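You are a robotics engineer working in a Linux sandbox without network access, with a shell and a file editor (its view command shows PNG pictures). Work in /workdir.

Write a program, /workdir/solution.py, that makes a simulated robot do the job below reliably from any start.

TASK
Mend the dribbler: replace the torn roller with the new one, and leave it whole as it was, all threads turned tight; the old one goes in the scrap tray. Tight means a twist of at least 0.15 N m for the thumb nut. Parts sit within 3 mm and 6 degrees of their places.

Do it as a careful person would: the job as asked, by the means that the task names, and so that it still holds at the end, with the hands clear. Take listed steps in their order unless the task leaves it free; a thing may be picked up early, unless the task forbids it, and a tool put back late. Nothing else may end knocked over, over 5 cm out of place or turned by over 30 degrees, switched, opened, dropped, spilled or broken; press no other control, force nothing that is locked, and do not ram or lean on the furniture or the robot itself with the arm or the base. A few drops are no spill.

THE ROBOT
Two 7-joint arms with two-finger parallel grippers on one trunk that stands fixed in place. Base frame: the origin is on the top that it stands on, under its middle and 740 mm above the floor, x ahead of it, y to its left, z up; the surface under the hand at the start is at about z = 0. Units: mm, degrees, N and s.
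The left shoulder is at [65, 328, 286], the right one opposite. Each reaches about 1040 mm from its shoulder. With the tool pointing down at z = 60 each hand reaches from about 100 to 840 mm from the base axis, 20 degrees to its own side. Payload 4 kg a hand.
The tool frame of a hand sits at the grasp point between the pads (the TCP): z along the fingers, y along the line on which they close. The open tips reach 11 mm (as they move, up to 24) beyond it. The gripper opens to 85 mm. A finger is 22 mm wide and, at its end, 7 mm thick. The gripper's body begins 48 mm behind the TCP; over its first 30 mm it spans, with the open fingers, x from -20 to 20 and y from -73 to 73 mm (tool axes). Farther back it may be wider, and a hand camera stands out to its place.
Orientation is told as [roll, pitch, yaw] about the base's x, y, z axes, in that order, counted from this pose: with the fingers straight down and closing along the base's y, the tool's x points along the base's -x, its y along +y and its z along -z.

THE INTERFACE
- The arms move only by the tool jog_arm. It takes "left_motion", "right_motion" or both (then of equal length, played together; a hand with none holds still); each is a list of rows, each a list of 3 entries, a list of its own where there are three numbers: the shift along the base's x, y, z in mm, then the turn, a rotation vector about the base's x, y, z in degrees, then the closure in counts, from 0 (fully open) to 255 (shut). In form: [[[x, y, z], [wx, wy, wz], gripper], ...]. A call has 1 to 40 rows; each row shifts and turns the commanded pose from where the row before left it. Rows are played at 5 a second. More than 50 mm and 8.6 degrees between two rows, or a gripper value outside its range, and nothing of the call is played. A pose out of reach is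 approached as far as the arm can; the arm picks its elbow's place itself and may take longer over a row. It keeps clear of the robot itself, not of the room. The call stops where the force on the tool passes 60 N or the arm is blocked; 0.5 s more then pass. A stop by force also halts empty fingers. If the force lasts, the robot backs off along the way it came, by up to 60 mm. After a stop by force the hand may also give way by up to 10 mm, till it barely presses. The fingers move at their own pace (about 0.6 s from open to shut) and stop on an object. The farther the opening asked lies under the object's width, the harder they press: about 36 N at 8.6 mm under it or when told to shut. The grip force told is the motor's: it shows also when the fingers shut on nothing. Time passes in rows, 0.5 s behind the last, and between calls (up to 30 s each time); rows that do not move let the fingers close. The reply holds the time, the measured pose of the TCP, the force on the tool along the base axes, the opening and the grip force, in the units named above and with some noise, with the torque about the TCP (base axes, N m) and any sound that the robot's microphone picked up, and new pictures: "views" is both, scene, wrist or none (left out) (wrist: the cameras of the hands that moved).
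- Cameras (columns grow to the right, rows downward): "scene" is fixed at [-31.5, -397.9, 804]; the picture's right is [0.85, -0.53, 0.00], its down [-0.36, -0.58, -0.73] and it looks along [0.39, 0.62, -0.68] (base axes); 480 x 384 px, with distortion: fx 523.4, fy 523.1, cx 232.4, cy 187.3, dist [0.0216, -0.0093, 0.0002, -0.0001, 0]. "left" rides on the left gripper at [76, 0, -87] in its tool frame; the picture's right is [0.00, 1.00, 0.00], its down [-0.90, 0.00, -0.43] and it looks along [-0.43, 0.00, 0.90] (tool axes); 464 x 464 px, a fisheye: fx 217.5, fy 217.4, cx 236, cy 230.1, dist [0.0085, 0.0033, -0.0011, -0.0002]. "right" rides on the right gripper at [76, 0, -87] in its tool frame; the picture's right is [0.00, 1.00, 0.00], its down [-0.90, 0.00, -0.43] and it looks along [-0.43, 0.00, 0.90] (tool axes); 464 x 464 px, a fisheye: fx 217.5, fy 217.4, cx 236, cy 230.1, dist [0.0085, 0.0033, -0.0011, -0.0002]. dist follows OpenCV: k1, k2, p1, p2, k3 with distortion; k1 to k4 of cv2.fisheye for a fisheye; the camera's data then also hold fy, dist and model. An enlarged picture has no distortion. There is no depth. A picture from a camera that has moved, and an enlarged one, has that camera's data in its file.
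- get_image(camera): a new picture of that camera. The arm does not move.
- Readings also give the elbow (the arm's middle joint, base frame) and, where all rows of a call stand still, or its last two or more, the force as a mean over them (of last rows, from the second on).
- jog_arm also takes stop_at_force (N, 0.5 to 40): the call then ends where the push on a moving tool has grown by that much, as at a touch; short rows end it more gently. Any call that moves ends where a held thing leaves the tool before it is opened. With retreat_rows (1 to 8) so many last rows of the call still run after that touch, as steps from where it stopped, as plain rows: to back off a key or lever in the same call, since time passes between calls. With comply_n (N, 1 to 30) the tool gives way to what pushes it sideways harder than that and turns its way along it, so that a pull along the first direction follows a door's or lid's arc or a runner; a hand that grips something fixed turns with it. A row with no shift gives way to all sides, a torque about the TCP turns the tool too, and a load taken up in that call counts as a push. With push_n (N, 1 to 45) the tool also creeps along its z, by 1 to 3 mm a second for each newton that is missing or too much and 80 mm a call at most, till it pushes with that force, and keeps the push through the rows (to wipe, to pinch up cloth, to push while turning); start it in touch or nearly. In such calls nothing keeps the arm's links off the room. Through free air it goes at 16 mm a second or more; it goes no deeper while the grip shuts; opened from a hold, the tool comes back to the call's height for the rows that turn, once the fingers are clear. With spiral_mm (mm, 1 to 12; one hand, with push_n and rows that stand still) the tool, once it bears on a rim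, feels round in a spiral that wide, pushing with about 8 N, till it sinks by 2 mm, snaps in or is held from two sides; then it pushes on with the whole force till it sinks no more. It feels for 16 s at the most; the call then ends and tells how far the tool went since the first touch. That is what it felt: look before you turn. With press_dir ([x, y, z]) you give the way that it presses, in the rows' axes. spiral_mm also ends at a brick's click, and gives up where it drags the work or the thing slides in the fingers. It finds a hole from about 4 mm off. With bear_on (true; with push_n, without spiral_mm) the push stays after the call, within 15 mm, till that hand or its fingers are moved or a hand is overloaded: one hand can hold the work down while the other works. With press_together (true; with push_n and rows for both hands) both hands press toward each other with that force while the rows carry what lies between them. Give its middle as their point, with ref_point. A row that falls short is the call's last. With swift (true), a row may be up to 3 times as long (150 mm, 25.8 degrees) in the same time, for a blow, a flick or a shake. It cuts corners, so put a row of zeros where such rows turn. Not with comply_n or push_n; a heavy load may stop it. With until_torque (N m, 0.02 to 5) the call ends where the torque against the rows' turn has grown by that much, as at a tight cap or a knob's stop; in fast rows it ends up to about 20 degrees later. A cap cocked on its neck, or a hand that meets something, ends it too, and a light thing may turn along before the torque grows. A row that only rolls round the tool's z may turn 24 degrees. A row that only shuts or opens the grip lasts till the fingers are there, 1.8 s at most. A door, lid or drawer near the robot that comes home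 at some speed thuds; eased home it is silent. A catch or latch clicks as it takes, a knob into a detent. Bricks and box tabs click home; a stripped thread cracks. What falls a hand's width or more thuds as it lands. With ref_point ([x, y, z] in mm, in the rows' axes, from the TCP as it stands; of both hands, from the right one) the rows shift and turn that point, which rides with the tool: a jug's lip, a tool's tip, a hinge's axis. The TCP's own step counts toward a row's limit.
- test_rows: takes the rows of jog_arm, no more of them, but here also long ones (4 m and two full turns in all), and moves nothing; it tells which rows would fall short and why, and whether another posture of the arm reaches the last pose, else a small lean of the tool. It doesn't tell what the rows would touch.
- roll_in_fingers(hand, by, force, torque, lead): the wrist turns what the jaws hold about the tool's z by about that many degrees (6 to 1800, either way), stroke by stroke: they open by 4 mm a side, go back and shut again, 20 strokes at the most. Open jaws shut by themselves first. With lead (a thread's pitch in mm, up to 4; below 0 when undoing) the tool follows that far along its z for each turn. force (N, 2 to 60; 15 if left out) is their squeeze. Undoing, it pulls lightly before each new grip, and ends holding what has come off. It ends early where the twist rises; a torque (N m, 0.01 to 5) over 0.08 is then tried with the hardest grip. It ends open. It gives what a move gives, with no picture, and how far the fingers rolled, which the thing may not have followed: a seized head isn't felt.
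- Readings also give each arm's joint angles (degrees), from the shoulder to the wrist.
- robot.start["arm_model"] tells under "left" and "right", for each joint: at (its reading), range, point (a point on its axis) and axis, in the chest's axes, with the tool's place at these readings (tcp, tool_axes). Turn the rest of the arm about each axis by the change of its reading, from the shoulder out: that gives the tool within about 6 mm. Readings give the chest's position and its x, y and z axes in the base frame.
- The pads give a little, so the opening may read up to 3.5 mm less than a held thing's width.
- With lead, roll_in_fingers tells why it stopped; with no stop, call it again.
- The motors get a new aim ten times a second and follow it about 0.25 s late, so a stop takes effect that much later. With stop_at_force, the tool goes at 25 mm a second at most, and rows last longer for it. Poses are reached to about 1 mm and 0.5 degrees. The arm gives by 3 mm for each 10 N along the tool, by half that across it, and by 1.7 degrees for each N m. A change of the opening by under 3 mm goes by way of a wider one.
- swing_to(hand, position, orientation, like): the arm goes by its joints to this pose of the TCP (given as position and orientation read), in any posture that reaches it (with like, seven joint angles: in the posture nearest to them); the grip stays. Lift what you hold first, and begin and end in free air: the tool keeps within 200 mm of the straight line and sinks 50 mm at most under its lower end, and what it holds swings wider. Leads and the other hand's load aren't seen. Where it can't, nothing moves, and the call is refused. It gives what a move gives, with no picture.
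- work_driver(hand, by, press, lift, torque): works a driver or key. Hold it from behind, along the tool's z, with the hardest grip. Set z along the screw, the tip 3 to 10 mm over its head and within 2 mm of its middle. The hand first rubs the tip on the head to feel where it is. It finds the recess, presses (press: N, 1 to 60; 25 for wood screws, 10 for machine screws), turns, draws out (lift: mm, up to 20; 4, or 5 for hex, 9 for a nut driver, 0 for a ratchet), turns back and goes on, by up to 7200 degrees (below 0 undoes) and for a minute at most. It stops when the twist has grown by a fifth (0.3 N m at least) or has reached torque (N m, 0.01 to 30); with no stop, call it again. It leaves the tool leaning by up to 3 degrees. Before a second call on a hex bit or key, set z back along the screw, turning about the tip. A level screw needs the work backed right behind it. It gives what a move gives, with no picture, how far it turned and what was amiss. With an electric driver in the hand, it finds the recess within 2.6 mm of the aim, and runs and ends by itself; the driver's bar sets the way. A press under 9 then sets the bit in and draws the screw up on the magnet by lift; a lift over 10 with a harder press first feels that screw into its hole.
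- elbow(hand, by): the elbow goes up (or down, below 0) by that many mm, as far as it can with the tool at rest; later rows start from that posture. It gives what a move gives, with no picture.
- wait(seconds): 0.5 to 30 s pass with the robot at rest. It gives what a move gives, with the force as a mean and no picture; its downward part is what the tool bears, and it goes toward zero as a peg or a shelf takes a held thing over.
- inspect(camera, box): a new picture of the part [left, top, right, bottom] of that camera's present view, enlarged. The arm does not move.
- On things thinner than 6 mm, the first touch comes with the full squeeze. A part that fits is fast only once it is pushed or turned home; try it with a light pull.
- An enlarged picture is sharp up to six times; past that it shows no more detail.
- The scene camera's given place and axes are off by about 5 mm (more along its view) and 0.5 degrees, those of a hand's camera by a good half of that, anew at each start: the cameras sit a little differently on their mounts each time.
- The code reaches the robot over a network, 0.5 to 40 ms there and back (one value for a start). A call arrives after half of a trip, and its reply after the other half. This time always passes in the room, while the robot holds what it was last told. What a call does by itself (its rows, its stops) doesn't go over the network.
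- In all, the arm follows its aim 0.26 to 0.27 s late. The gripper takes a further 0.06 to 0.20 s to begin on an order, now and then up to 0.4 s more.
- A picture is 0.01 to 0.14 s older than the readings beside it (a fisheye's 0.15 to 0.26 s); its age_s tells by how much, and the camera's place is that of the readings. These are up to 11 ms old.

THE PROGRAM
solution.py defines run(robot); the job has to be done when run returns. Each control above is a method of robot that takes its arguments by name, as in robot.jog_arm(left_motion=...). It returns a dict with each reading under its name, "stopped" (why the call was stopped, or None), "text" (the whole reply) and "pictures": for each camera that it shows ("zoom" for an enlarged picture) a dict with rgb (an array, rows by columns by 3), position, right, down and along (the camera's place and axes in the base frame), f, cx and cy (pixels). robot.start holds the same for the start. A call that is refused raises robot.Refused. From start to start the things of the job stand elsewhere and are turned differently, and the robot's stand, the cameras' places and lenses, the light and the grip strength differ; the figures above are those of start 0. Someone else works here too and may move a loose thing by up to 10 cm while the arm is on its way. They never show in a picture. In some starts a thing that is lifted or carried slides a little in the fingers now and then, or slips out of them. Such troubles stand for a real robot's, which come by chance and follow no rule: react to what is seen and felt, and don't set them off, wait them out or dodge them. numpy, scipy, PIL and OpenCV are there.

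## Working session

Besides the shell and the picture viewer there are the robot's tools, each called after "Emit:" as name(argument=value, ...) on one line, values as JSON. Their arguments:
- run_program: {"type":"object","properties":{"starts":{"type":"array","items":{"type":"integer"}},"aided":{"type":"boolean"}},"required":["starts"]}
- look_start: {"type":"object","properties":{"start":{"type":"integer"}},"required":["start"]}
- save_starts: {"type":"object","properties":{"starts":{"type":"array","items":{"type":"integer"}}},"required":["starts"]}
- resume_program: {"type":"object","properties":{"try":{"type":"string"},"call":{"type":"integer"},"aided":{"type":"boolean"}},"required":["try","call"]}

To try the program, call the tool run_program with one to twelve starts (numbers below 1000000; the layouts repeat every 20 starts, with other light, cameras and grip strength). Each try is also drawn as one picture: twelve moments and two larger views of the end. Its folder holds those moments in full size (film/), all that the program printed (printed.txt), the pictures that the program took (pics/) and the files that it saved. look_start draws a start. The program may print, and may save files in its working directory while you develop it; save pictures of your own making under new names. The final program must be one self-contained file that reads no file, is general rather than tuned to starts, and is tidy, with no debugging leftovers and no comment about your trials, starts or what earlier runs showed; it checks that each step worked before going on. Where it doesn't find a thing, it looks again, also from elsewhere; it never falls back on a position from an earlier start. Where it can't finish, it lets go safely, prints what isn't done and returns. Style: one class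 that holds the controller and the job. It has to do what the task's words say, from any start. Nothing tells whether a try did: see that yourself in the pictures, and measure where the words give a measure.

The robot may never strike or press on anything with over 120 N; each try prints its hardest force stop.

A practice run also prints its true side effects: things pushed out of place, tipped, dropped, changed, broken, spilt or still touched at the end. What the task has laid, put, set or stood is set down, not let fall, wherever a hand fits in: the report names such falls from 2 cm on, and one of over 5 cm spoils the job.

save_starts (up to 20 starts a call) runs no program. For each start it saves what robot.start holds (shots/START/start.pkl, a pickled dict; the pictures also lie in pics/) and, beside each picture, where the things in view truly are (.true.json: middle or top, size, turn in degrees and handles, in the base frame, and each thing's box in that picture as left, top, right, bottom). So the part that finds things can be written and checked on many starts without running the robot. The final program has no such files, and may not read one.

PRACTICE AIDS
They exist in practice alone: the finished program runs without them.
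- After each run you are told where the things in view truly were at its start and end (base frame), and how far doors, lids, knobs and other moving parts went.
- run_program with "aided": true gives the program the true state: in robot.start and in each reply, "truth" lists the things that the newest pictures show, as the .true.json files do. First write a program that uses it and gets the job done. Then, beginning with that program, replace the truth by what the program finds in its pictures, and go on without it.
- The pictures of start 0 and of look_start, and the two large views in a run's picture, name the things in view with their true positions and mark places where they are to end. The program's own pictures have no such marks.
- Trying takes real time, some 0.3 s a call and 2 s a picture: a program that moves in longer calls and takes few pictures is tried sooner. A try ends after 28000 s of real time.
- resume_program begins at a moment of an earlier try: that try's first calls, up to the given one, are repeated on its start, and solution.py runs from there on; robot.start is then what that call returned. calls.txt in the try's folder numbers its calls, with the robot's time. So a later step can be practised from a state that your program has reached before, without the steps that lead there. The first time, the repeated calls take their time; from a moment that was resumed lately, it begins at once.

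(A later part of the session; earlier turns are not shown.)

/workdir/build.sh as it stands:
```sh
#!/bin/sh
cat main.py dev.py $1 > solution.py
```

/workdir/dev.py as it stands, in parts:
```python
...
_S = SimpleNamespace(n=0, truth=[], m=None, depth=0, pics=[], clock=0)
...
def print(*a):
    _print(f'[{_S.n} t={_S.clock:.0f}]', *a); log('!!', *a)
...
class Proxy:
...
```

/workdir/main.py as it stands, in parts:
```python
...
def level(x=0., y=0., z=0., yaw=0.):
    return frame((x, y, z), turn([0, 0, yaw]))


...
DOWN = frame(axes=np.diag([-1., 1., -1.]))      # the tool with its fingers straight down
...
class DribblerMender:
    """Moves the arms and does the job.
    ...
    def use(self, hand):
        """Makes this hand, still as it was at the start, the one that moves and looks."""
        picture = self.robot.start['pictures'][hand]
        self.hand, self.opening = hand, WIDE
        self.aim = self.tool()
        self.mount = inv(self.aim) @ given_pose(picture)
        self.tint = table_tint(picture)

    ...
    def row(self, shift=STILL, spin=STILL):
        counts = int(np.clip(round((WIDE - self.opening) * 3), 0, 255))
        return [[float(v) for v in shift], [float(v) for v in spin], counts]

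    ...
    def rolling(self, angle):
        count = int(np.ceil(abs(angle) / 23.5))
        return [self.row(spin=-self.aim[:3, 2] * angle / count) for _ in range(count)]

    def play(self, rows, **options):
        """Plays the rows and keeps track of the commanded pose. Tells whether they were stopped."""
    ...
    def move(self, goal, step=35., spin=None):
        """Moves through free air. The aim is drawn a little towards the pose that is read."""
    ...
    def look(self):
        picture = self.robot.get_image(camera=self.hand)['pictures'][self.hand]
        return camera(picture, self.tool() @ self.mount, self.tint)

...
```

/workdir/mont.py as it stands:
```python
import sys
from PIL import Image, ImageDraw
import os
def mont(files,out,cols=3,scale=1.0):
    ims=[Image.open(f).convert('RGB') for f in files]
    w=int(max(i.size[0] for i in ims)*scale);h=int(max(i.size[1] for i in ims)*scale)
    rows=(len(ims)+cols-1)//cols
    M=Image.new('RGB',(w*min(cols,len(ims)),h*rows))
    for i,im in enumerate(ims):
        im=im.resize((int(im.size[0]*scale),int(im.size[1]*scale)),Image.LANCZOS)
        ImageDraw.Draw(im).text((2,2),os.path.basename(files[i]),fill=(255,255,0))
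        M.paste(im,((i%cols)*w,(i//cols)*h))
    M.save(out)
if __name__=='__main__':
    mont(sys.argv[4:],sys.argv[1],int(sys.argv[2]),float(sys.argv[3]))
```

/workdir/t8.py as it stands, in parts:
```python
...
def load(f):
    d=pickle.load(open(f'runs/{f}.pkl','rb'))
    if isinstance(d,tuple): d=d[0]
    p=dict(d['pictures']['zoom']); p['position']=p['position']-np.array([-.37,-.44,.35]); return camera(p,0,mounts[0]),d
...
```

```bash
cd /workdir && sed -n 150,200p runs/011_start10/log.txt | cut -c1-230; ls runs/011_start10/pics runs/011_start10/film | tr '\n' ' '
```

```text
  #115 270 4r  [372.0, 146.3, 86.8] [-0.3, -0.1, 70.0] F [3.86, 2.5, -8.32] M [0.07, -0.06, 0.01] w 23.3 j7 150.0 
  #116 271 1r  [372.0, 146.3, 86.8] [-0.3, -0.1, 70.0] F [2.5, -0.2, 0.8] M [-0.02, -0.03, 0.01] w 23.3 j7 150.0 
  #117 277 18r  [371.0, 146.4, 86.3] [-0.1, 0.0, 129.8] F [0.2, -0.6, 0.1] M [-0.04, -0.02, -0.02] w 31.5 j7 -69.8 
  #118 278 1r  [371.4, 146.7, 86.5] [-0.2, 0.0, 129.8] F [0.75, 0.97, 0.19] M [0.03, 0.0, -0.02] w 23.3 j7 -69.8 
  #119 283 14r  [372.0, 146.7, 87.4] [-0.3, -0.4, 70.1] F [1.8, 1.1, -0.6] M [0.07, -0.12, 0.03] w 23.3 j7 150.3 
  #120 284 4r  [372.1, 146.7, 87.4] [-0.2, -0.3, 70.1] F [3.34, 3.52, -6.96] M [0.15, -0.15, 0.01] w 23.3 j7 150.4 
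  #121 285 1r  [372.0, 146.7, 87.4] [-0.3, -0.3, 70.0] F [1.9, 0.3, -0.5] M [0.05, -0.12, -0.01] w 23.3 j7 150.3 
  #122 291 18r  [371.0, 145.8, 87.3] [-0.4, -0.1, 129.7] F [0.5, 0.3, -0.2] M [0.02, 0.02, -0.01] w 31.0 j7 -71.7 
  #123 292 1r  [371.3, 146.2, 87.8] [0.0, -0.1, 129.8] F [0.8, 0.96, 0.7] M [0.03, -0.04, -0.01] w 23.3 j7 -72.1 
  #124 297 14r  [371.7, 146.2, 88.3] [0.0, -0.3, 69.8] F [1.9, 1.1, -0.4] M [0.02, -0.06, 0.0] w 23.3 j7 151.4 
  #125 299 4r  [371.4, 145.8, 92.5] [0.0, -0.2, 69.8] F [1.38, 0.75, -0.7] M [0.0, 0.0, -0.01] w 23.3 j7 151.6 
 #126 300 4r {'stop_at_force': 15} [371.3, 146.6, 108.8] [0.0, -0.3, 69.7] F [0.6, -0.4, -0.7] M [0.01, -0.02, 0.01] w 23.3 j7 152.2 
 > park
  > lay [372.  240.   27.5] [ 0.    0.   61.72] .
   #127 301 2r  [370.4, 146.7, 115.9] [0.0, -0.2, 69.8] F [0.3, 0.2, 0.6] M [0.0, -0.01, -0.02] w 0.0 j7 152.4 
 !! Trying again: the thumb nut slipped out of the fingers.
 > fetch thumb nut
  > survey 40 -50 0
   #128 304 10r  [399.9, 50.7, 331.2] [0.1, -0.1, 0.6] F [-0.2, 0.3, -0.3] M [0.01, 0.02, 0.0] w 85.1 j7 101.0 
   #129 get_image {'camera': 'right'}
  > spot_part . thumb nut [371.65 146.35 116.  ] [ 0.   0.  69.5]
   = [528.51 -13.58   0.  ] [  0.   0. 135.]
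  > plan_grasp thumb nut [528.51 -13.58   0.  ] [  0.   0. 135.] .
   = [528.51 -13.58  27.5 ] [  0.   0. 105.] 36
  #130 311 33r  [526.4, -14.6, 157.7] [0.0, -0.1, 105.1] F [0.1, 0.3, 0.3] M [0.0, 0.01, 0.02] w 35.8 j7 -116.2 
     >> heard: thud, thud
  > measure thumb nut [528.51 -13.58   0.  ] [  0.   0. 135.]
   #131 inspect {'camera': 'right', 'box': [188, 154, 278, 244]}
      fit [-2.92  1.07  0.   -0.   -0.   -0.  ] 0.98
   = [525.58 -12.51   0.  ] [  0.   0. 135.]
      TRUTH thumb nut [283.0, 1038.0, -728.0] -87.0 90
      TRUTH thumb nut [526.0, -12.0, 7.0] 132.0 0
  > plan_grasp thumb nut [525.58 -12.51   0.  ] [  0.   0. 135.] .
   = [525.58 -12.51  27.5 ] [ -0.   0. 105.] 36
  #132 313 4r  [523.8, -11.7, 70.8] [0.0, -0.1, 105.2] F [0.9, -0.6, -0.1] M [0.02, -0.02, -0.02] w 35.8 j7 -117.3 
  > take thumb nut [525.58 -12.51   0.  ] [  0.   0. 135.] [525.58 -12.51  27.5 ] [ -0.   0. 105.]
   #133 315 9r {'stop_at_force': 4} [525.1, -12.0, 27.4] [0.0, -0.1, 105.2] F [0.1, 0.3, 0.1] M [0.01, 0.01, 0.0] w 35.8 j7 -118.2 
   #134 316 1r  [525.1, -12.0, 27.5] [0.0, -0.1, 105.2] F [-0.05, 0.23, 0.19] M [0.02, 0.0, -0.03] w 24.1 j7 -118.2 
  #135 318 4r  [524.9, -12.3, 52.4] [0.0, -0.1, 105.2] F [0.5, -0.2, 0.1] M [0.0, -0.02, -0.02] w 24.1 j7 -117.7 
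 > park
  > lay [462.    4.   27.5] [  0.     0.   105.04] .
   #136 320 6r  [524.7, -13.0, 147.8] [0.0, -0.1, 105.2] F [0.9, 0.5, 0.3] M [-0.02, -0.04, 0.02] w 24.1 j7 -116.5 
   #137 321 4r  [460.8, 3.6, 146.7] [0.0, -0.1, 105.3] F [0.0, -0.4, -0.5] M [-0.04, 0.02, 0.02] w 24.1 j7 -122.2 
   #138 get_image {'camera': 'right'}
   #139 323 6r  [462.9, 3.1, 49.4] [0.0, -0.1, 105.2] F [-0.1, 1.0, -0.8] M [-0.04, -0.02, 0.01] w 24.1 j7 -124.2 
   #140 326 13r {'stop_at_force': 3.0} [462.1, 3.5, 27.3] [0.0, -0.1, 105.2] F [-0.8, -0.2, 0.6] M [-0.04, 0.01, -0.02] w 24.1 j7 -124.4 stopped in row 11 (right hand): the force on the tool changed by as much as was asked; the co
   #141 327 1r  [462.1, 3.5, 27.2] [0.0, -0.1, 105.2] F [-0.3, 0.08, 0.04] M [0.02, 0.01, 0.0] w 35.6 j7 -124.4 
   #142 328 4r  [461.6, 4.1, 72.5] [0.0, -0.1, 105.2] F [0.0, -0.4, -0.2] M [0.01, 0.01, 0.02] w 35.6 j7 -123.3 
 > survey 40 -50 0
  #143 330 4r  [462.0, 4.5, 116.9] [0.0, -0.1, 105.2] F [0.4, 0.9, -0.3] M [0.01, -0.04, 0.01] w 35.6 j7 -122.2 
  #144 337 33r  [400.7, 52.3, 330.6] [0.0, -0.1, 0.0] F [0.3, -0.1, 1.1] M [-0.02, 0.0, 0.01] w 85.1 j7 100.0 
runs/011_start10/film: 00_0s.png 01_21s.png 02_53s.png 03_73s.png 04_97s.png 05_126s.png 06_149s.png 07_186s.png 08_227s.png 09_269s.png 10_337s.png 11_393s.png  runs/011_start10/pics: 000_left.json 000_left.png 000_right.json 000_right.png 000_scene.json 000_scene.png 005_right.json 005_right.png 007_zoom.json 007_zoom.png 009_zoom.json 009_zoom.png 012_zoom.json 012_zoom.png 014_zoom.json 014_zoom.png 016_zoom.json 016_zoom.png 019_zoom.json 019_zoom.png 022_right.json 022_right.png 083_right.json 083_right.png 089_right.json 089_right.png 091_zoom.json 091_zoom.png 099_right.json 099_right.png 107_right.json 107_right.png 161_right.json 161_right.png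 163_zoom.json 163_zoom.png 171_right.json 171_right.png 179_right.json 179_right.png 186_right.json 186_right.png 194_right.json 194_right.png 201_right.json 201_right.png 209_right.json 209_right.png 211_right.json 211_right.png 213_right.json 213_right.png 215_right.json 215_right.png 217_right.json 217_right.png 219_right.json 219_right.png 221_right.json 221_right.png 
```

View /workdir/runs/011_start10/film.png

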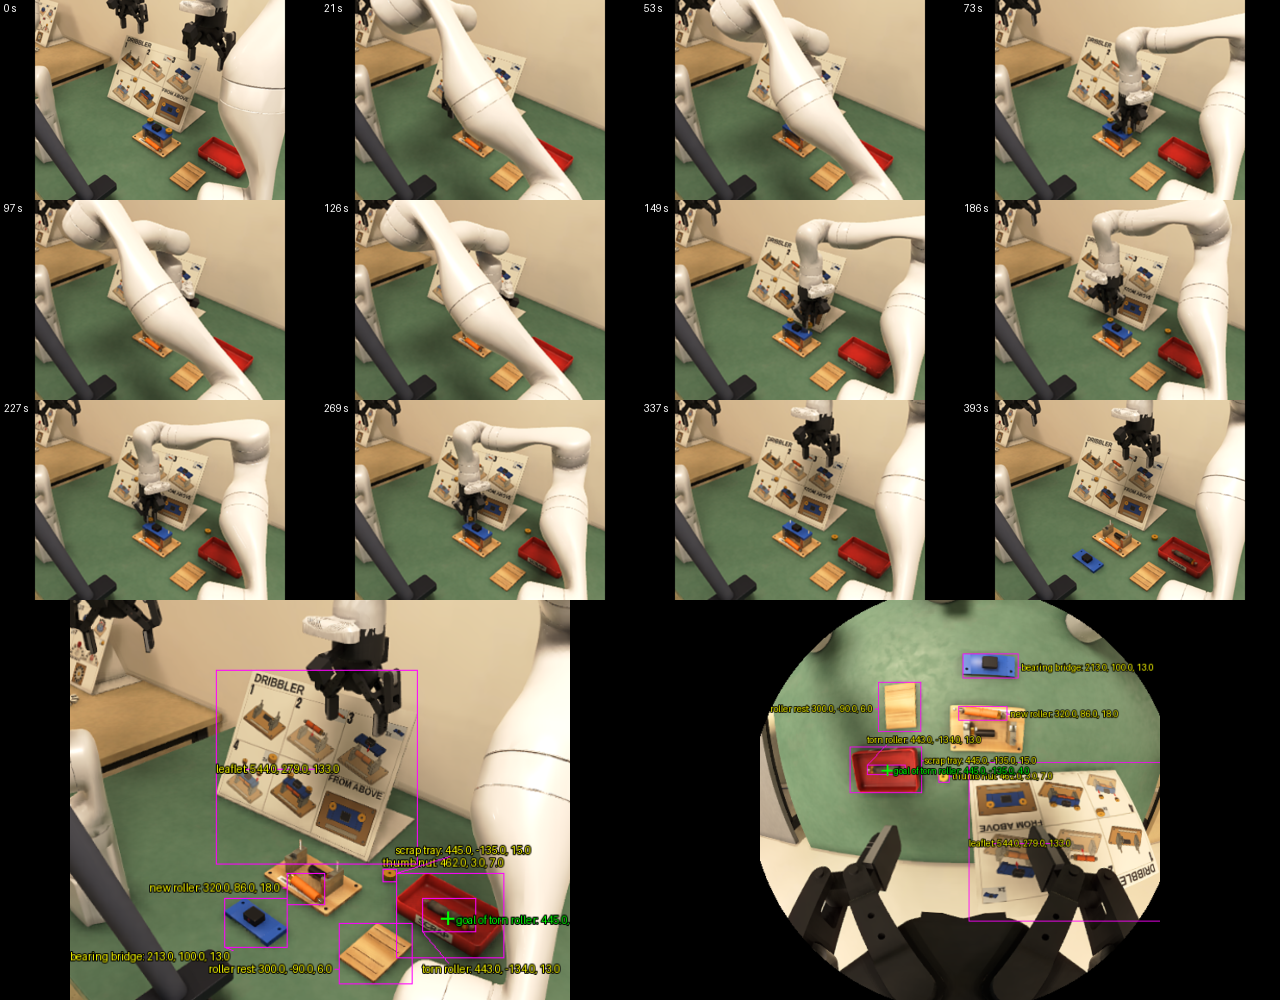

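```bash
cd /workdir && cat runs/011_start3/printed.txt | cut -c1-150; n=$(grep -n "> seat_new_roller" runs/011_start3/log.txt | head -1 | cut -d: -f1); sed -n "$n,+78p" runs/011_start3/log.txt | cut -c1-190
```

```text
[166 t=358] Trying again: there is no room for the fingers round the new roller.
[184 t=389] Trying again: the new roller does not sit right.
[187 t=393] Trying again: there is no room for the fingers round the new roller.
[189 t=394] Trying again: there is no room for the fingers round the new roller.
[191 t=396] Trying again: there is no room for the fingers round the new roller.
[193 t=397] Trying again: there is no room for the fingers round the new roller.
[195 t=398] Trying again: there is no room for the fingers round the new roller.
[195 t=398] Stopped: the step failed every time. Not done: seat the new roller; put the bridge back; screw the first nut tight; screw the second nut t
[197 t=401] end
 > seat_new_roller
  > fetch new roller
   > survey 40 -50 0
    #148 329 4r  [444.6, -136.9, 114.6] [-0.1, -0.1, -90.5] F [0.2, 0.5, 0.1] M [0.0, -0.03, 0.02] w 32.2 j7 24.2 
    #149 332 13r  [399.8, 47.8, 329.6] [0.3, -0.1, -0.1] F [-0.7, -0.2, -0.9] M [0.0, -0.05, 0.01] w 85.2 j7 99.7 
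    #150 get_image {'camera': 'right'}
   > spot_part . new roller [ 444.72 -136.24   74.48] [ -0.1  -0.1 -90.1]
    = [424.02  93.9   10.  ] [ 0.    0.   78.69]
   > plan_grasp new roller [424.02  93.9   10.  ] [ 0.    0.   78.69] .
    = [431.2  115.92  29.31] [  -8.      0.   -101.31] 26
   #151 336 14r  [440.1, 114.6, 115.1] [-7.8, -0.2, -101.3] F [-0.3, -0.5, 0.9] M [0.03, -0.03, -0.01] w 26.9 j7 9.2 
   > measure new roller [424.02  93.9   10.  ] [ 0.    0.   78.69]
    #152 inspect {'camera': 'right', 'box': [173, 163, 305, 295]}
       fit [ 3.28  6.    2.47 -0.62  9.26  0.1 ] 0.82
       fit [-1.36 -4.05 -4.83  2.95 -1.8  -0.33] 0.93
       fit [ 0.2   0.36 -0.    0.   -0.    0.07] 0.87
    = [425.    90.32   9.  ] [   0.      0.   -101.29]
       TRUTH new roller [425.0, 90.0, 9.0] -101.0 0
   > plan_grasp new roller [425.    90.32   9.  ] [   0.      0.   -101.29] .
    = [429.5  112.87  26.  ] [   0.      0.   -101.29] 26
   #153 338 3r  [428.1, 113.9, 71.5] [0.1, -0.2, -101.4] F [-0.8, 0.7, -1.0] M [0.04, 0.01, -0.01] w 26.9 j7 -0.5 
   > take new roller [425.    90.32   9.  ] [   0.      0.   -101.29] [429.5  112.87  26.  ] [   0.      0.   -101.29]
    #154 341 10r {'stop_at_force': 4} [428.7, 112.3, 27.0] [0.0, -0.2, -101.4] F [-0.6, -0.3, -0.1] M [0.01, 0.02, 0.0] w 26.9 j7 -1.6 
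    #155 342 1r  [428.8, 112.3, 26.9] [0.0, -0.2, -101.4] F [0.36, 0.0, 0.03] M [-0.03, 0.0, -0.03] w 18.1 j7 -1.6 
   #156 343 4r  [427.9, 112.9, 51.6] [0.0, -0.2, -101.4] F [-0.1, 0.3, -0.5] M [0.02, -0.03, 0.01] w 18.1 j7 -0.8 
  > park
   > lay [282.  258.   26.9] [   0.      0.   -101.31] .
    #157 344 5r  [429.6, 112.6, 115.4] [0.0, -0.2, -101.4] F [0.3, -0.7, -0.3] M [0.02, 0.02, 0.0] w 18.1 j7 1.6 
    #158 347 8r  [280.3, 258.1, 114.6] [0.0, -0.2, -101.4] F [0.1, -0.4, -0.2] M [0.03, -0.03, -0.02] w 18.1 j7 -12.0 
    #159 get_image {'camera': 'right'}
    #160 348 5r  [283.2, 257.6, 47.9] [0.1, 0.0, -101.4] F [-0.3, 0.0, -0.9] M [-0.03, 0.02, 0.02] w 18.1 j7 -14.1 
    #161 351 13r {'stop_at_force': 3.0} [282.6, 257.6, 26.9] [0.1, -0.1, -101.4] F [-0.3, -0.2, 0.6] M [-0.03, 0.01, 0.01] w 18.1 j7 -14.5 stopped in row 12 (right hand): the force on the to
    #162 352 1r  [282.6, 257.5, 26.7] [0.1, -0.1, -101.4] F [0.12, 0.16, -0.14] M [-0.05, 0.03, 0.03] w 32.7 j7 -14.5 
    #163 354 5r  [281.5, 258.1, 72.8] [0.0, -0.1, -101.4] F [0.8, -0.4, -0.3] M [0.01, 0.04, 0.0] w 32.7 j7 -13.2 
  > fetch new roller
   > survey 40 -50 0
    #164 355 4r  [281.7, 257.2, 115.7] [0.1, -0.1, -101.4] F [0.1, 0.2, -0.2] M [0.01, 0.0, 0.01] w 32.7 j7 -11.7 
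    #165 358 14r  [402.1, 45.6, 329.9] [0.1, 0.0, 0.2] F [-0.7, 0.6, -0.3] M [-0.01, 0.0, 0.03] w 84.9 j7 100.8 
    #166 get_image {'camera': 'right'}
   > spot_part . new roller [282.38 257.7   72.08] [   0.08   -0.1  -101.4 ]
    = [288.24 240.27  10.  ] [ 0.    0.   78.69]
   > plan_grasp new roller [288.24 240.27  10.  ] [ 0.    0.   78.69] .
 !! Trying again: there is no room for the fingers round the new roller.
 > seat_new_roller
  > fetch new roller
   > survey 40 -50 0
    #167 360 2r  [401.1, 47.4, 329.4] [0.1, 0.1, 0.1] F [0.1, -1.0, 0.0] M [-0.04, 0.0, -0.02] w 84.9 j7 100.6 
    #168 get_image {'camera': 'right'}
   > spot_part . new roller [400.34  49.3  329.98] [0.02 0.   0.08]
    = [287.53 240.57  10.  ] [ 0.    0.   70.97]
   > plan_grasp new roller [287.53 240.57  10.  ] [ 0.    0.   70.97] .
    = [280.03 218.82  27.  ] [   0.      0.   -109.03] 32
   #169 364 15r  [282.0, 219.6, 115.3] [0.1, 0.2, -109.1] F [-0.1, 0.4, 0.6] M [0.02, 0.03, -0.03] w 31.9 j7 -20.8 
   > measure new roller [287.53 240.57  10.  ] [ 0.    0.   70.97]
    #170 inspect {'camera': 'right', 'box': [162, 115, 306, 259]}
       fit [-5.3   0.34 -0.33 -1.47 -3.07  7.86] 0.88
       fit [-0.32 -0.93 -1.85  0.77  0.37 -0.06] 0.87
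       fit [ 0.12  0.19 -0.    0.   -0.    0.02] 0.88
    = [280.86 234.27   9.  ] [  -0.      0.   -101.21]
       TRUTH new roller [281.0, 235.0, 9.0] -101.0 18
   > plan_grasp new roller [280.86 234.27   9.  ] [  -0.      0.   -101.21] .
    = [279.5  227.41  26.  ] [  -0.      0.   -101.21] 32
   #171 365 3r  [278.6, 226.3, 72.7] [-0.1, -0.2, -101.1] F [-0.5, -0.4, 0.4] M [0.01, 0.0, -0.02] w 31.9 j7 -14.7 
   > take new roller [280.86 234.27   9.  ] [  -0.      0.   -101.21] [279.5  227.41  26.  ] [  -0.      0.   -101.21]
    #172 368 10r {'stop_at_force': 4} [278.7, 226.8, 27.3] [-0.1, -0.1, -101.2] F [-0.1, 0.1, -0.1] M [0.02, 0.01, -0.03] w 31.9 j7 -15.8 
    #173 369 1r  [278.7, 226.8, 27.0] [-0.1, -0.1, -101.2] F [0.18, -0.05, 0.13] M [-0.01, 0.03, 0.01] w 18.1 j7 -15.8 
   #174 370 4r  [278.9, 227.5, 51.5] [-0.1, -0.1, -101.2] F [0.2, 0.0, 0.5] M [-0.03, 0.01, -0.01] w 18.1 j7 -15.5 
  > bring_over [348.86 100.18  40.  ] [  0.     0.   -89.95] 15
   #175 372 5r  [279.4, 228.7, 116.3] [-0.1, -0.1, -101.2] F [0.1, 0.1, -1.0] M [0.02, 0.01, 0.0] w 18.1 j7 -12.9 
   #176 374 7r  [350.2, 90.9, 114.6] [-0.1, 0.1, -90.0] F [-0.3, 0.3, -0.2] M [0.03, -0.02, 0.02] w 18.1 j7 2.6 
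   > measure_load
    #177 inspect {'camera': 'right', 'box': [137, 140, 337, 340]}
       fit [ 0.22  0.15 -0.22  0.    0.52  0.05] 0.8
    held [ 8.    0.15 17.77] [0.   0.62 0.06] world [350.32  98.93  96.84] [ -0.1    0.72 -90.07]
       TRUTH new roller [350.0, 99.0, 97.0] -90.0 20
   #178 375 4r  [349.2, 92.0, 72.3] [0.1, -0.4, -90.0] F [-0.3, -0.6, -0.3] M [0.03, 0.0, 0.0] w 18.1 j7 -0.5 
   = [348.72  92.37  57.86] [  0.    -0.62 -89.88]
  #179 378 12r {'stop_at_force': 3.0} [348.6, 92.6, 64.3] [0.2, -0.4, -90.0] F [0.0, 0.2, -0.8] M [-0.03, -0.01, -0.03] w 18.1 j7 -1.0 stopped in row 8 (right hand): the force on the tool ch
  #180 385 35r {'push_n': 3} [349.0, 92.5, 57.5] [0.2, -0.3, -90.1] F [0.8, -1.0, 4.2] M [0.16, -0.01, -0.02] w 17.6 j7 -1.2 
```

```bash
cd /workdir && cat runs/011_start2/printed.txt | cut -c1-150; grep -n "^ *#[1-4] " runs/011_start2/log.txt | cut -c1-200; n=$(grep -n "> lift_out" runs/011_start2/log.txt | head -1 | cut -d: -f1); sed -n "$n,+22p" runs/011_start2/log.txt | cut -c1-250
```

```text
[128 t=287] Trying again: the hand did not get to [214. 114. 116.]: None.
[129 t=288] Trying again: the hand did not get to [214. 114.  95.]: None.
[130 t=289] Trying again: the hand did not get to [214. 114.  95.]: None.
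[131 t=290] Trying again: the hand did not get to [214. 114.  95.]: None.
[132 t=291] Trying again: the hand did not get to [214. 114.  95.]: None.
[133 t=292] Trying again: the hand did not get to [214. 114.  95.]: None.
[134 t=293] Trying again: the hand did not get to [214. 114.  95.]: None.
[134 t=293] Stopped: the step failed every time. Not done: take the bridge off; put the torn roller in the scrap tray; seat the new roller; put the br
[135 t=294] Trying again: the hand did not get to [214. 114.  95.]: None.
[136 t=295] Trying again: the hand did not get to [214. 114.  95.]: None.
[137 t=296] Trying again: the hand did not get to [214. 114.  95.]: None.
[138 t=297] Trying again: the hand did not get to [214. 114.  95.]: None.
[139 t=298] Trying again: the hand did not get to [214. 114.  95.]: None.
[140 t=299] Trying again: the hand did not get to [214. 114.  95.]: None.
[141 t=300] Trying again: the hand did not get to [214. 114.  95.]: None.
[141 t=300] The hand could not be taken clear: the step failed every time.
[141 t=300] end
8:  #1 2 4r  [542.4, 44.0, 399.7] [-0.1, 0.0, 0.0] F [0.3, 0.4, -0.1] M [0.01, 0.0, 0.0] w 85.2 j7 144.2 
9:  #2 6 15r  [228.9, 195.5, 400.0] [0.0, -0.1, 0.1] F [0.5, 0.3, -0.7] M [0.02, -0.02, 0.0] w 85.2 j7 150.8 
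12:   #3 8 9r  [388.0, -107.4, 330.3] [-0.1, 0.1, 45.9] F [0.3, -0.3, 0.2] M [-0.01, -0.04, 0.02] w 85.1 j7 -154.5 
13:   #4 get_image {'camera': 'right'}
 > lift_out bridge [ 0.  0. 46.] [0. 0. 0.]
  #123 278 6r  [324.6, -98.8, 125.9] [0.2, 0.0, 44.9] F [0.6, -1.1, 0.5] M [0.03, 0.01, 0.0] w 46.5 j7 117.9 
  > take bridge [325.27 -98.58  46.  ] [ 0.    0.   45.15] [325.27 -98.58  81.  ] [ 0.    0.   45.15]
   #124 280 9r {'stop_at_force': 4} [325.2, -98.8, 80.8] [0.3, 0.0, 44.9] F [-0.1, -0.4, -0.1] M [0.02, -0.02, 0.02] w 46.5 j7 114.8 
   #125 282 1r  [325.3, -98.5, 80.7] [-0.1, 0.2, 44.9] F [0.05, -0.14, 0.06] M [0.0, -0.04, 0.0] w 29.9 j7 114.7 
 #126 284 8r {'stop_at_force': 15} [325.0, -98.7, 111.5] [0.0, 0.2, 44.9] F [0.1, -0.2, -0.7] M [0.0, -0.01, -0.01] w 29.9 j7 116.9 
 > park
  > lay [214.  114.   34.7] [ 0.    0.   45.15] .
   #127 285 2r  [326.0, -98.3, 116.5] [0.0, 0.2, 44.9] F [-0.1, -0.5, -0.6] M [0.03, 0.01, -0.01] w 29.9 j7 117.4 
   #128 287 9r  [234.4, 75.5, 116.6] [-0.1, -0.3, 45.3] F [-0.6, -0.9, -0.1] M [-0.01, -0.01, 0.06] w 29.9 j7 103.3 
      >> right hand out of reach, approached as far as the arm can: row 7 (row 7: the arm would meet the other arm; short by 14.0 mm and 0.0 degrees)
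 !! Trying again: the hand did not get to [214. 114. 116.]: None.
 > park
  > lay [214.  114.   34.7] [ 0.   0.  45.3] .
   #129 288 3r  [234.6, 75.1, 116.7] [0.0, -0.3, 45.3] F [0.2, -0.4, -0.2] M [0.0, 0.02, 0.01] w 29.9 j7 103.3 
      >> right hand out of reach, approached as far as the arm can: row 1 (row 1: the arm would meet the other arm; short by 24.0 mm and 0.0 degrees)
 !! Trying again: the hand did not get to [214. 114.  95.]: None.
 > park
  > lay [214.  114.   34.7] [ 0.   0.  45.3] .
   #130 289 3r  [234.6, 75.2, 116.7] [0.0, -0.3, 45.3] F [-0.4, -0.8, -0.3] M [0.01, -0.01, -0.03] w 29.9 j7 103.3 
      >> right hand out of reach, approached as far as the arm can: row 1 (row 1: the arm would meet the other arm; short by 25.0 mm and 0.0 degrees)
 !! Trying again: the hand did not get to [214. 114.  95.]: None.
 > park
```

View /workdir/runs/011_start2/film.png

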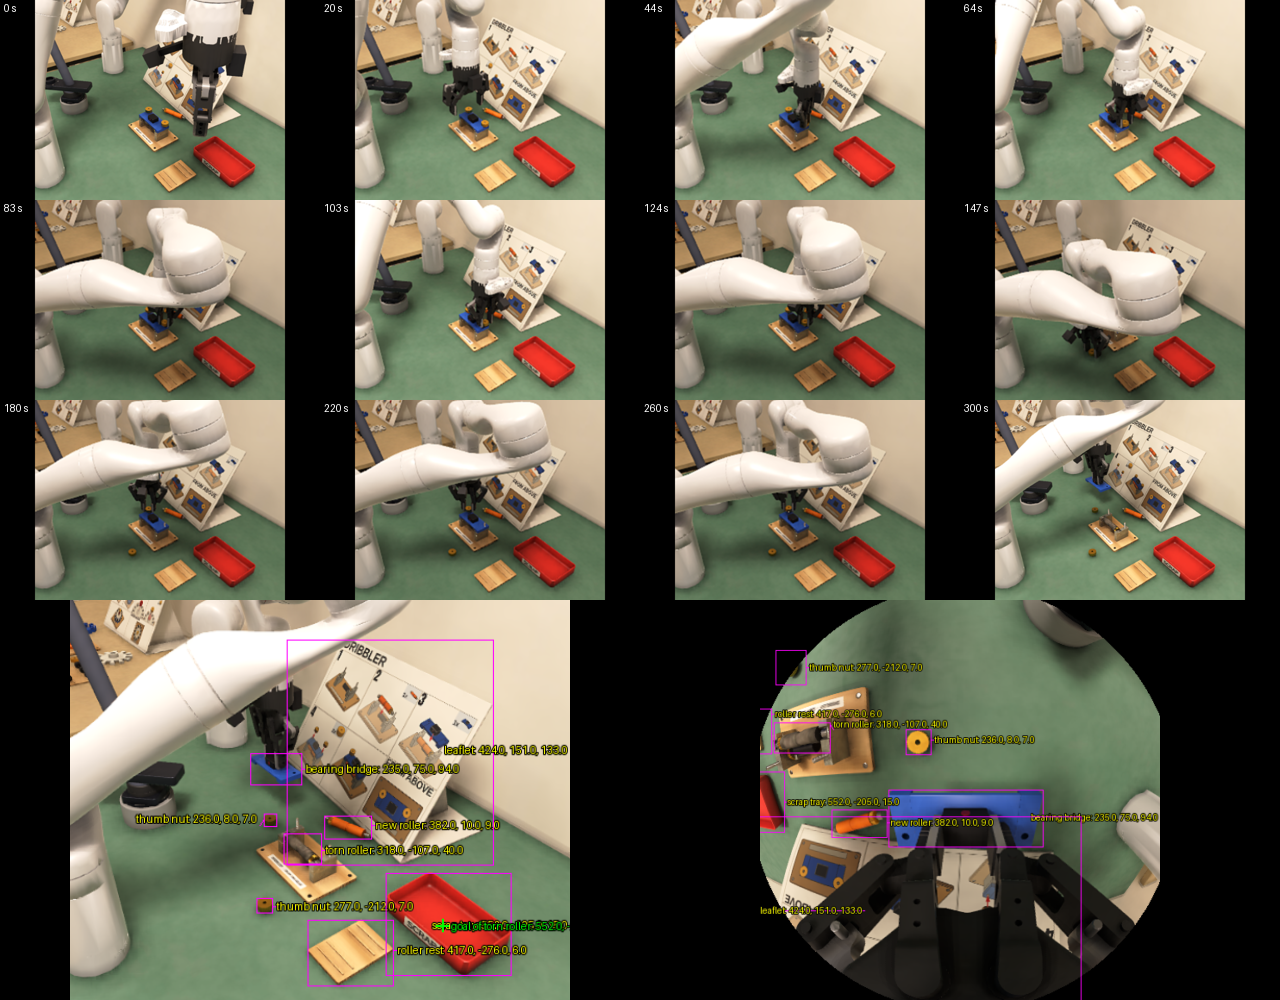

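```bash
cd /workdir && n=$(grep -n "> check_seated" runs/011_start3/log.txt | head -1 | cut -d: -f1); sed -n "$((n-3)),+24p" runs/011_start3/log.txt | cut -c1-190; ls runs/011_start3/pics | tail -22 | tr '\n' ' '; for d in runs/00[2-7]_start0 runs/009* runs/010*; do echo; echo $d; grep -c . $d/calls.txt; grep -c roll_in $d/calls.txt; done
```

```text
  #179 378 12r {'stop_at_force': 3.0} [348.6, 92.6, 64.3] [0.2, -0.4, -90.0] F [0.0, 0.2, -0.8] M [-0.03, -0.01, -0.03] w 18.1 j7 -1.0 stopped in row 8 (right hand): the force on the tool ch
  #180 385 35r {'push_n': 3} [349.0, 92.5, 57.5] [0.2, -0.3, -90.1] F [0.8, -1.0, 4.2] M [0.16, -0.01, -0.02] w 17.6 j7 -1.2 
  #181 386 2r {'stop_at_force': 3.0} [349.0, 92.5, 57.5] [-0.2, -0.3, -89.8] F [0.3, -1.0, 0.8] M [0.05, 0.0, 0.01] w 17.8 j7 -0.5 stopped in row 2 (right hand): the force on the tool change
  > check_seated new roller [348.86 100.18  40.  ] [  0.     0.   -89.95]
   #182 387 1r  [349.9, 93.2, 57.5] [0.1, -0.7, -89.8] F [0.15, -0.21, 0.17] M [0.02, -0.01, 0.01] w 32.4 j7 -0.7 
   #183 389 5r  [349.5, 93.4, 113.8] [-0.1, -0.8, -89.8] F [0.3, -0.3, 0.4] M [-0.04, 0.01, 0.02] w 32.4 j7 2.7 
   > measure new roller [348.86 100.18  40.  ] [  0.     0.   -89.95]
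    #184 inspect {'camera': 'right', 'box': [157, 133, 314, 290]}
       fit [-0.4  -2.67 -4.31  4.12 -7.11 -0.44] 0.86
       fit [ 0.    0.    0.17  0.22 -7.93 -0.59] 0.87
    = [348.45  97.51  35.86] [  0.     4.37 -90.13]
       TRUTH new roller [349.0, 101.0, 40.0] -90.0 15
 !! Trying again: the new roller does not sit right.
 > seat_new_roller
  > fetch new roller
   > survey 40 -50 0
    #185 390 2r  [349.9, 94.0, 116.8] [-0.1, -0.8, -89.8] F [0.2, -0.6, -0.6] M [-0.02, -0.03, 0.01] w 32.4 j7 2.9 
    #186 393 13r  [398.6, 50.7, 330.1] [-0.1, -0.2, 0.1] F [-0.6, 0.5, -0.4] M [0.02, -0.02, 0.02] w 85.2 j7 100.1 
    #187 get_image {'camera': 'right'}
   > spot_part . new roller [349.1   92.68 112.76] [ -0.18  -0.4  -89.8 ]
    = [352.38 105.25  10.  ] [ 0.    0.   94.64]
   > plan_grasp new roller [352.38 105.25  10.  ] [ 0.    0.   94.64] .
 !! Trying again: there is no room for the fingers round the new roller.
 > seat_new_roller
  > fetch new roller
193_right.json 193_right.png 201_right.json 201_right.png 203_right.json 203_right.png 205_zoom.json 205_zoom.png 213_zoom.json 213_zoom.png 220_zoom.json 220_zoom.png 224_right.json 224_right.png 226_right.json 226_right.png 228_right.json 228_right.png 230_right.json 230_right.png 232_right.json 232_right.png 
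runs/002_start0
15
0

runs/003_start0
27
7

runs/004_start0
66
0

runs/005_start0
101
0

runs/006_start0
113
0

runs/007_start0
149
0

runs/009_start0
172
0

runs/010_start0
211
0
```

```bash
cd /workdir && P=runs/011_start3/pics; python3 mont.py m.png 3 1 $P/205_zoom.png $P/213_zoom.png $P/220_zoom.png runs/011_start0/pics/209_zoom.png runs/011_start0/pics/242_zoom.png runs/011_start0/pics/301_zoom.png; cat runs/003_start0/printed.txt | cut -c1-330 | tail -32
```

```text
   T thumb nut [372.0, 54.0, 63.0] -90.0 0 [56.0, 70.0]
 87.6 [371.4, 53.6, 88.6] [0.6, -0.4, -0.5] F [-0.6, -0.8, -0.1] M [-0.01, 0.02, 0.01] w 35.7 0.1 [28.6, 44.7, -36.8, 94.0, 32.6, 51.6, 101.7] None
fingers rolled: -360.0
strokes: 3
   T thumb nut [372.0, 146.0, 62.0] -90.0 0 [55.0, 69.0]
   T thumb nut [372.0, 54.0, 64.0] -91.0 0 [57.0, 71.0]
 123.9 [372.6, 53.7, 89.6] [1.1, -0.6, -0.3] F [-0.2, 0.4, 0.5] M [-0.03, -0.03, -0.02] w 36.0 0.0 [26.6, 45.4, -39.8, 94.3, 35.2, 52.1, 99.9] None
fingers rolled: -360.0
strokes: 3
   T thumb nut [372.0, 146.0, 62.0] -90.0 0 [55.0, 69.0]
   T thumb nut [372.0, 54.0, 64.0] -91.0 0 [57.0, 71.0]
 160.2 [371.7, 53.5, 90.8] [1.4, -0.5, -0.3] F [0.0, 0.2, 0.2] M [-0.03, -0.01, -0.01] w 35.7 0.0 [25.6, 45.7, -41.5, 94.6, 36.3, 52.4, 99.1] None
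fingers rolled: -360.0
strokes: 3
   T thumb nut [372.0, 146.0, 62.0] -90.0 0 [55.0, 69.0]
   T thumb nut [372.0, 54.0, 65.0] -92.0 0 [58.0, 72.0]
 196.6 [371.6, 52.5, 92.7] [1.8, -0.1, -0.6] F [0.1, -0.3, -0.1] M [0.0, 0.01, -0.06] w 36.6 0.1 [24.5, 45.8, -42.7, 94.7, 36.6, 52.5, 98.8] None
fingers rolled: -360.0
strokes: 3
   T thumb nut [372.0, 146.0, 62.0] -90.0 0 [55.0, 69.0]
   T thumb nut [372.0, 54.0, 66.0] -95.0 0 [59.0, 73.0]
 233.0 [371.7, 53.0, 94.5] [2.5, 0.2, -0.2] F [0.5, -0.4, 0.3] M [0.0, 0.0, 0.0] w 36.4 0.0 [23.5, 45.9, -43.7, 94.9, 36.7, 52.4, 99.2] None
fingers rolled: -360.0
strokes: 3
   T thumb nut [372.0, 146.0, 62.0] -90.0 0 [55.0, 69.0]
   T thumb nut [372.0, 54.0, 67.0] -103.0 0 [60.0, 74.0]
 253.2 [372.3, 51.6, 99.6] [0.9, -2.8, 79.6] F [0.5, -0.5, 0.1] M [-0.02, 0.02, -0.08] w 23.4 36.1 [15.0, 54.2, -62.5, 94.6, 52.1, 62.2, 167.7] it has come off its thread and is still held
fingers rolled: -260.0
strokes: 2
stopped: it has come off its thread and is still held
   T thumb nut [372.0, 146.0, 62.0] -90.0 0 [55.0, 69.0]
   T thumb nut [372.0, 53.0, 72.0] 156.0 5 [63.0, 80.0]
```

View /workdir/m.png

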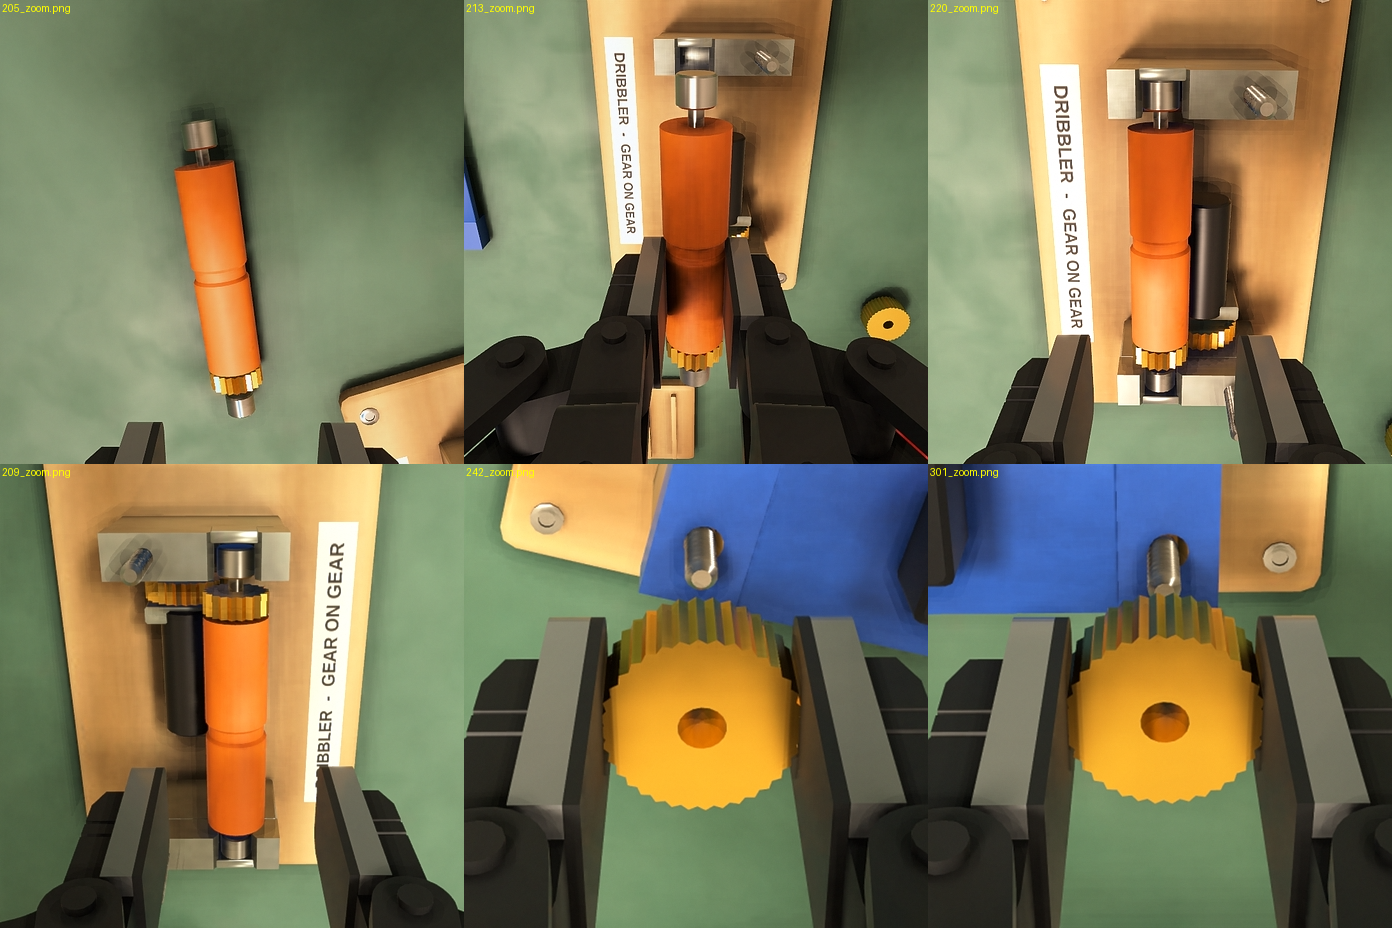

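```bash
cd /workdir && python3 - <<'E'
import pickle
s=pickle.load(open('shots/2/start.pkl','rb'))
for k,v in s['arm_model']['right'].items(): print(k,v)
E
cat > tw1.py <<'E'

def run(robot):
    m = _S.m = DribblerMender(Proxy(robot))
    def st(tag):
        r = m.reply; h = m.hand
        print(tag, r['clock'], r[h+'_position'], r[h+'_orientation'], r[h+'_joint angles'], r[h+'_elbow'], r['stopped'])
    def test(tag, goal):
        rows = [m.row(goal[:3,3]-m.aim[:3,3])]
        r = robot.test_rows(**{m.hand+'_motion': rows})
        print(tag, goal[:3,3], r['text'][:230].replace('\n',' | '))
    m.use('left')
    m.move(level(z=40) @ m.aim); m.move(level(230,200,400) @ DOWN, 25); st('left')
    for z in (480, 560, 640): test('left up', level(230,200,z))
    m.move(level(230,200,520,-60) @ DOWN, 25); st('left')
    m.use('right')
    m.move(level(330,-100,330,0) @ DOWN); st('r')
    m.reply = m.robot.elbow(hand='right', by=200); st('elbow')
    m.play(m.rolling(-135)); st('rolled')
    m.reply = m.robot.elbow(hand='right', by=200); st('elbow'); print(m.reply['text'][-300:])
    m.move(level(z=-180) @ m.aim); st('down')
    for a in (120,-240,240,-240,120):
        m.play(m.rolling(a)); st('roll')
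    for p in ((260,-260,30),(230,-280,30),(200,-300,30),(150,-150,30),(130,-60,30),(150,0,30),(214,114,120),(214,160,120),(300,-450,30)):
        test('reach', level(*p))
    m.move(level(z=100) @ m.aim)
    cam = m.look()
E
./build.sh tw1.py
```

```text
at [32.65, 21.63, 67.04, 86.04, -19.91, 85.37, -145.45]
range [[-175.0, 175.0], [-126.0, 126.0], [-175.0, 175.0], [2.0, 145.0], [-175.0, 175.0], [-117.0, 117.0], [-175.0, 175.0]]
point [[60.0, -330.0, -128.3], [62.9, -334.5, 0.0], [131.6, -298.1, 195.6], [200.2, -251.2, 389.0], [374.7, -363.8, 370.3], [461.8, -423.4, 361.9], [462.1, -423.4, 194.5]]
axis [[0.0, 0.0, 1.0], [-0.5395, 0.842, 0.0], [-0.3103, -0.1989, -0.9296], [0.5102, 0.7903, -0.3394], [-0.8217, 0.5644, 0.0792], [0.5662, 0.8242, 0.0001], [-0.0014, 0.0008, 1.0]]
slides [False, False, False, False, False, False, False]
tcp [462.3, -423.5, 52.4]
tool_axes [[-1.0, -0.0011, -0.0014], [-0.0011, 1.0, -0.0008], [0.0014, -0.0008, -1.0]]
```

Emit:
run_program(starts=[2], aided=true)

```text
start 2: the program crashed; ended at 16 s after 11 calls; force stops 0; side effects: none; picture: runs/012_start2/film.png
truly, at the start (base frame, mm): new roller middle [382.0, 10.0, 9.0], turned 153.0 degrees; bearing bridge middle [325.0, -99.0, 58.0], turned -45.0 degrees; thumb nut middle [301.0, -58.0, 62.0], turned -45.0 degrees; thumb nut middle [366.0, -123.0, 62.0], turned -45.0 degrees; torn roller middle [318.0, -107.0, 40.0], turned -45.0 degrees; scrap top [552.0, -205.0, 4.0], turned -45.0 degrees; leaflet middle [424.0, 151.0, 133.0], turned -51.0 degrees; roller rest middle [417.0, -276.0, 6.0], turned -45.0 degrees; scrap tray middle [552.0, -205.0, 15.0], turned -45.0 degrees
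truly, at the end (base frame, mm): new roller middle [382.0, 10.0, 9.0], turned 153.0 degrees; bearing bridge middle [325.0, -99.0, 58.0], turned -45.0 degrees; thumb nut middle [301.0, -58.0, 62.0], turned -45.0 degrees; thumb nut middle [366.0, -123.0, 62.0], turned -45.0 degrees; torn roller middle [318.0, -107.0, 40.0], turned -45.0 degrees; scrap top [552.0, -205.0, 4.0], turned -45.0 degrees; roller rest middle [417.0, -276.0, 6.0], turned -45.0 degrees; leaflet middle [424.0, 151.0, 133.0], turned -51.0 degrees; scrap tray middle [552.0, -205.0, 15.0], turned -45.0 degrees
[2 t=5] left 5.0 [229.1, 199.3, 400.0] [0.0, 0.0, 0.0] [9.7, -14.4, -18.8, 100.5, -4.6, 93.1, 151.8] [-45.0, 354.5, 691.6] None
[2 t=5] left up [230. 200. 480.] every row is in reach
[2 t=5] left up [230. 200. 560.] left hand would fall short: row 1 (row 1: joint 6 at its end (1 is at the shoulder); short by 22.0 mm and 0.0 degrees; no clear posture reaches the last pose from here; it does with the tool turned by [-15.0, 0.0, 0.0] degrees abo
[2 t=5] left up [230. 200. 640.] left hand would fall short: row 1 (row 1: joint 6 at its end (1 is at the shoulder); short by 104.0 mm and 0.0 degrees; no clear posture reaches the last pose from here; it does with the tool turned by [-30.0, 0.0, 0.0] degrees ab
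[3 t=8] left 8.2 [229.8, 198.8, 521.1] [-0.2, -0.1, -59.8] [111.5, -19.4, 41.9, 76.4, 14.3, 117.4, 175.2] [117.0, 453.0, 684.6] None
[4 t=11] r 11.0 [330.6, -99.6, 329.1] [-0.1, -0.1, 0.1] [102.9, 36.2, 106.4, 97.1, -34.5, 93.6, -175.4] [16.5, -79.7, 625.0] None
[5 t=12] elbow 11.9 [330.8, -100.1, 329.1] [0.0, -0.1, 0.1] [102.8, 36.1, 106.3, 97.1, -34.5, 93.6, -175.4] [14.7, -82.7, 624.1] None
[6 t=13] rolled 13.1 [330.8, -100.7, 329.5] [-0.1, 0.0, -24.8] [88.8, 59.1, 128.0, 96.9, -49.6, 117.5, -175.5] [79.5, 36.1, 499.3] None
[7 t=14] elbow 14.0 [330.9, -100.8, 329.7] [0.0, 0.0, -24.8] [88.8, 59.0, 127.9, 96.9, -49.6, 117.5, -175.5] [82.5, 30.6, 499.2] None
[7 t=14] width: 85.1
right_finger_force: 0.1
right_joint angles: [88.8, 59.0, 127.9, 96.9, -49.6, 117.5, -175.5]
right_elbow: [82.5, 30.6, 499.2]
right hand out of reach, approached as far as the arm can: row 1
chest position: [-0.0, 0.1, 285.8]
chest axes: [[1.0, 0.0, 0.0], [0.0, 1.0, 0.0], [0.0, 0.0, 1.0]]
Traceback (most recent call last):
  File "solution.py", line 1145, in run
    m.move(level(z=-180) @ m.aim); st('down')
    ~~~~~~^^^^^^^^^^^^^^^^^^^^^^^
  File "solution.py", line 507, in move
    raise LookupError(f'the hand did not get to {goal[:3, 3].round()}: {self.reply["stopped"]}')
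LookupError: the hand did not get to [ 330. -100.  150.]: None
```

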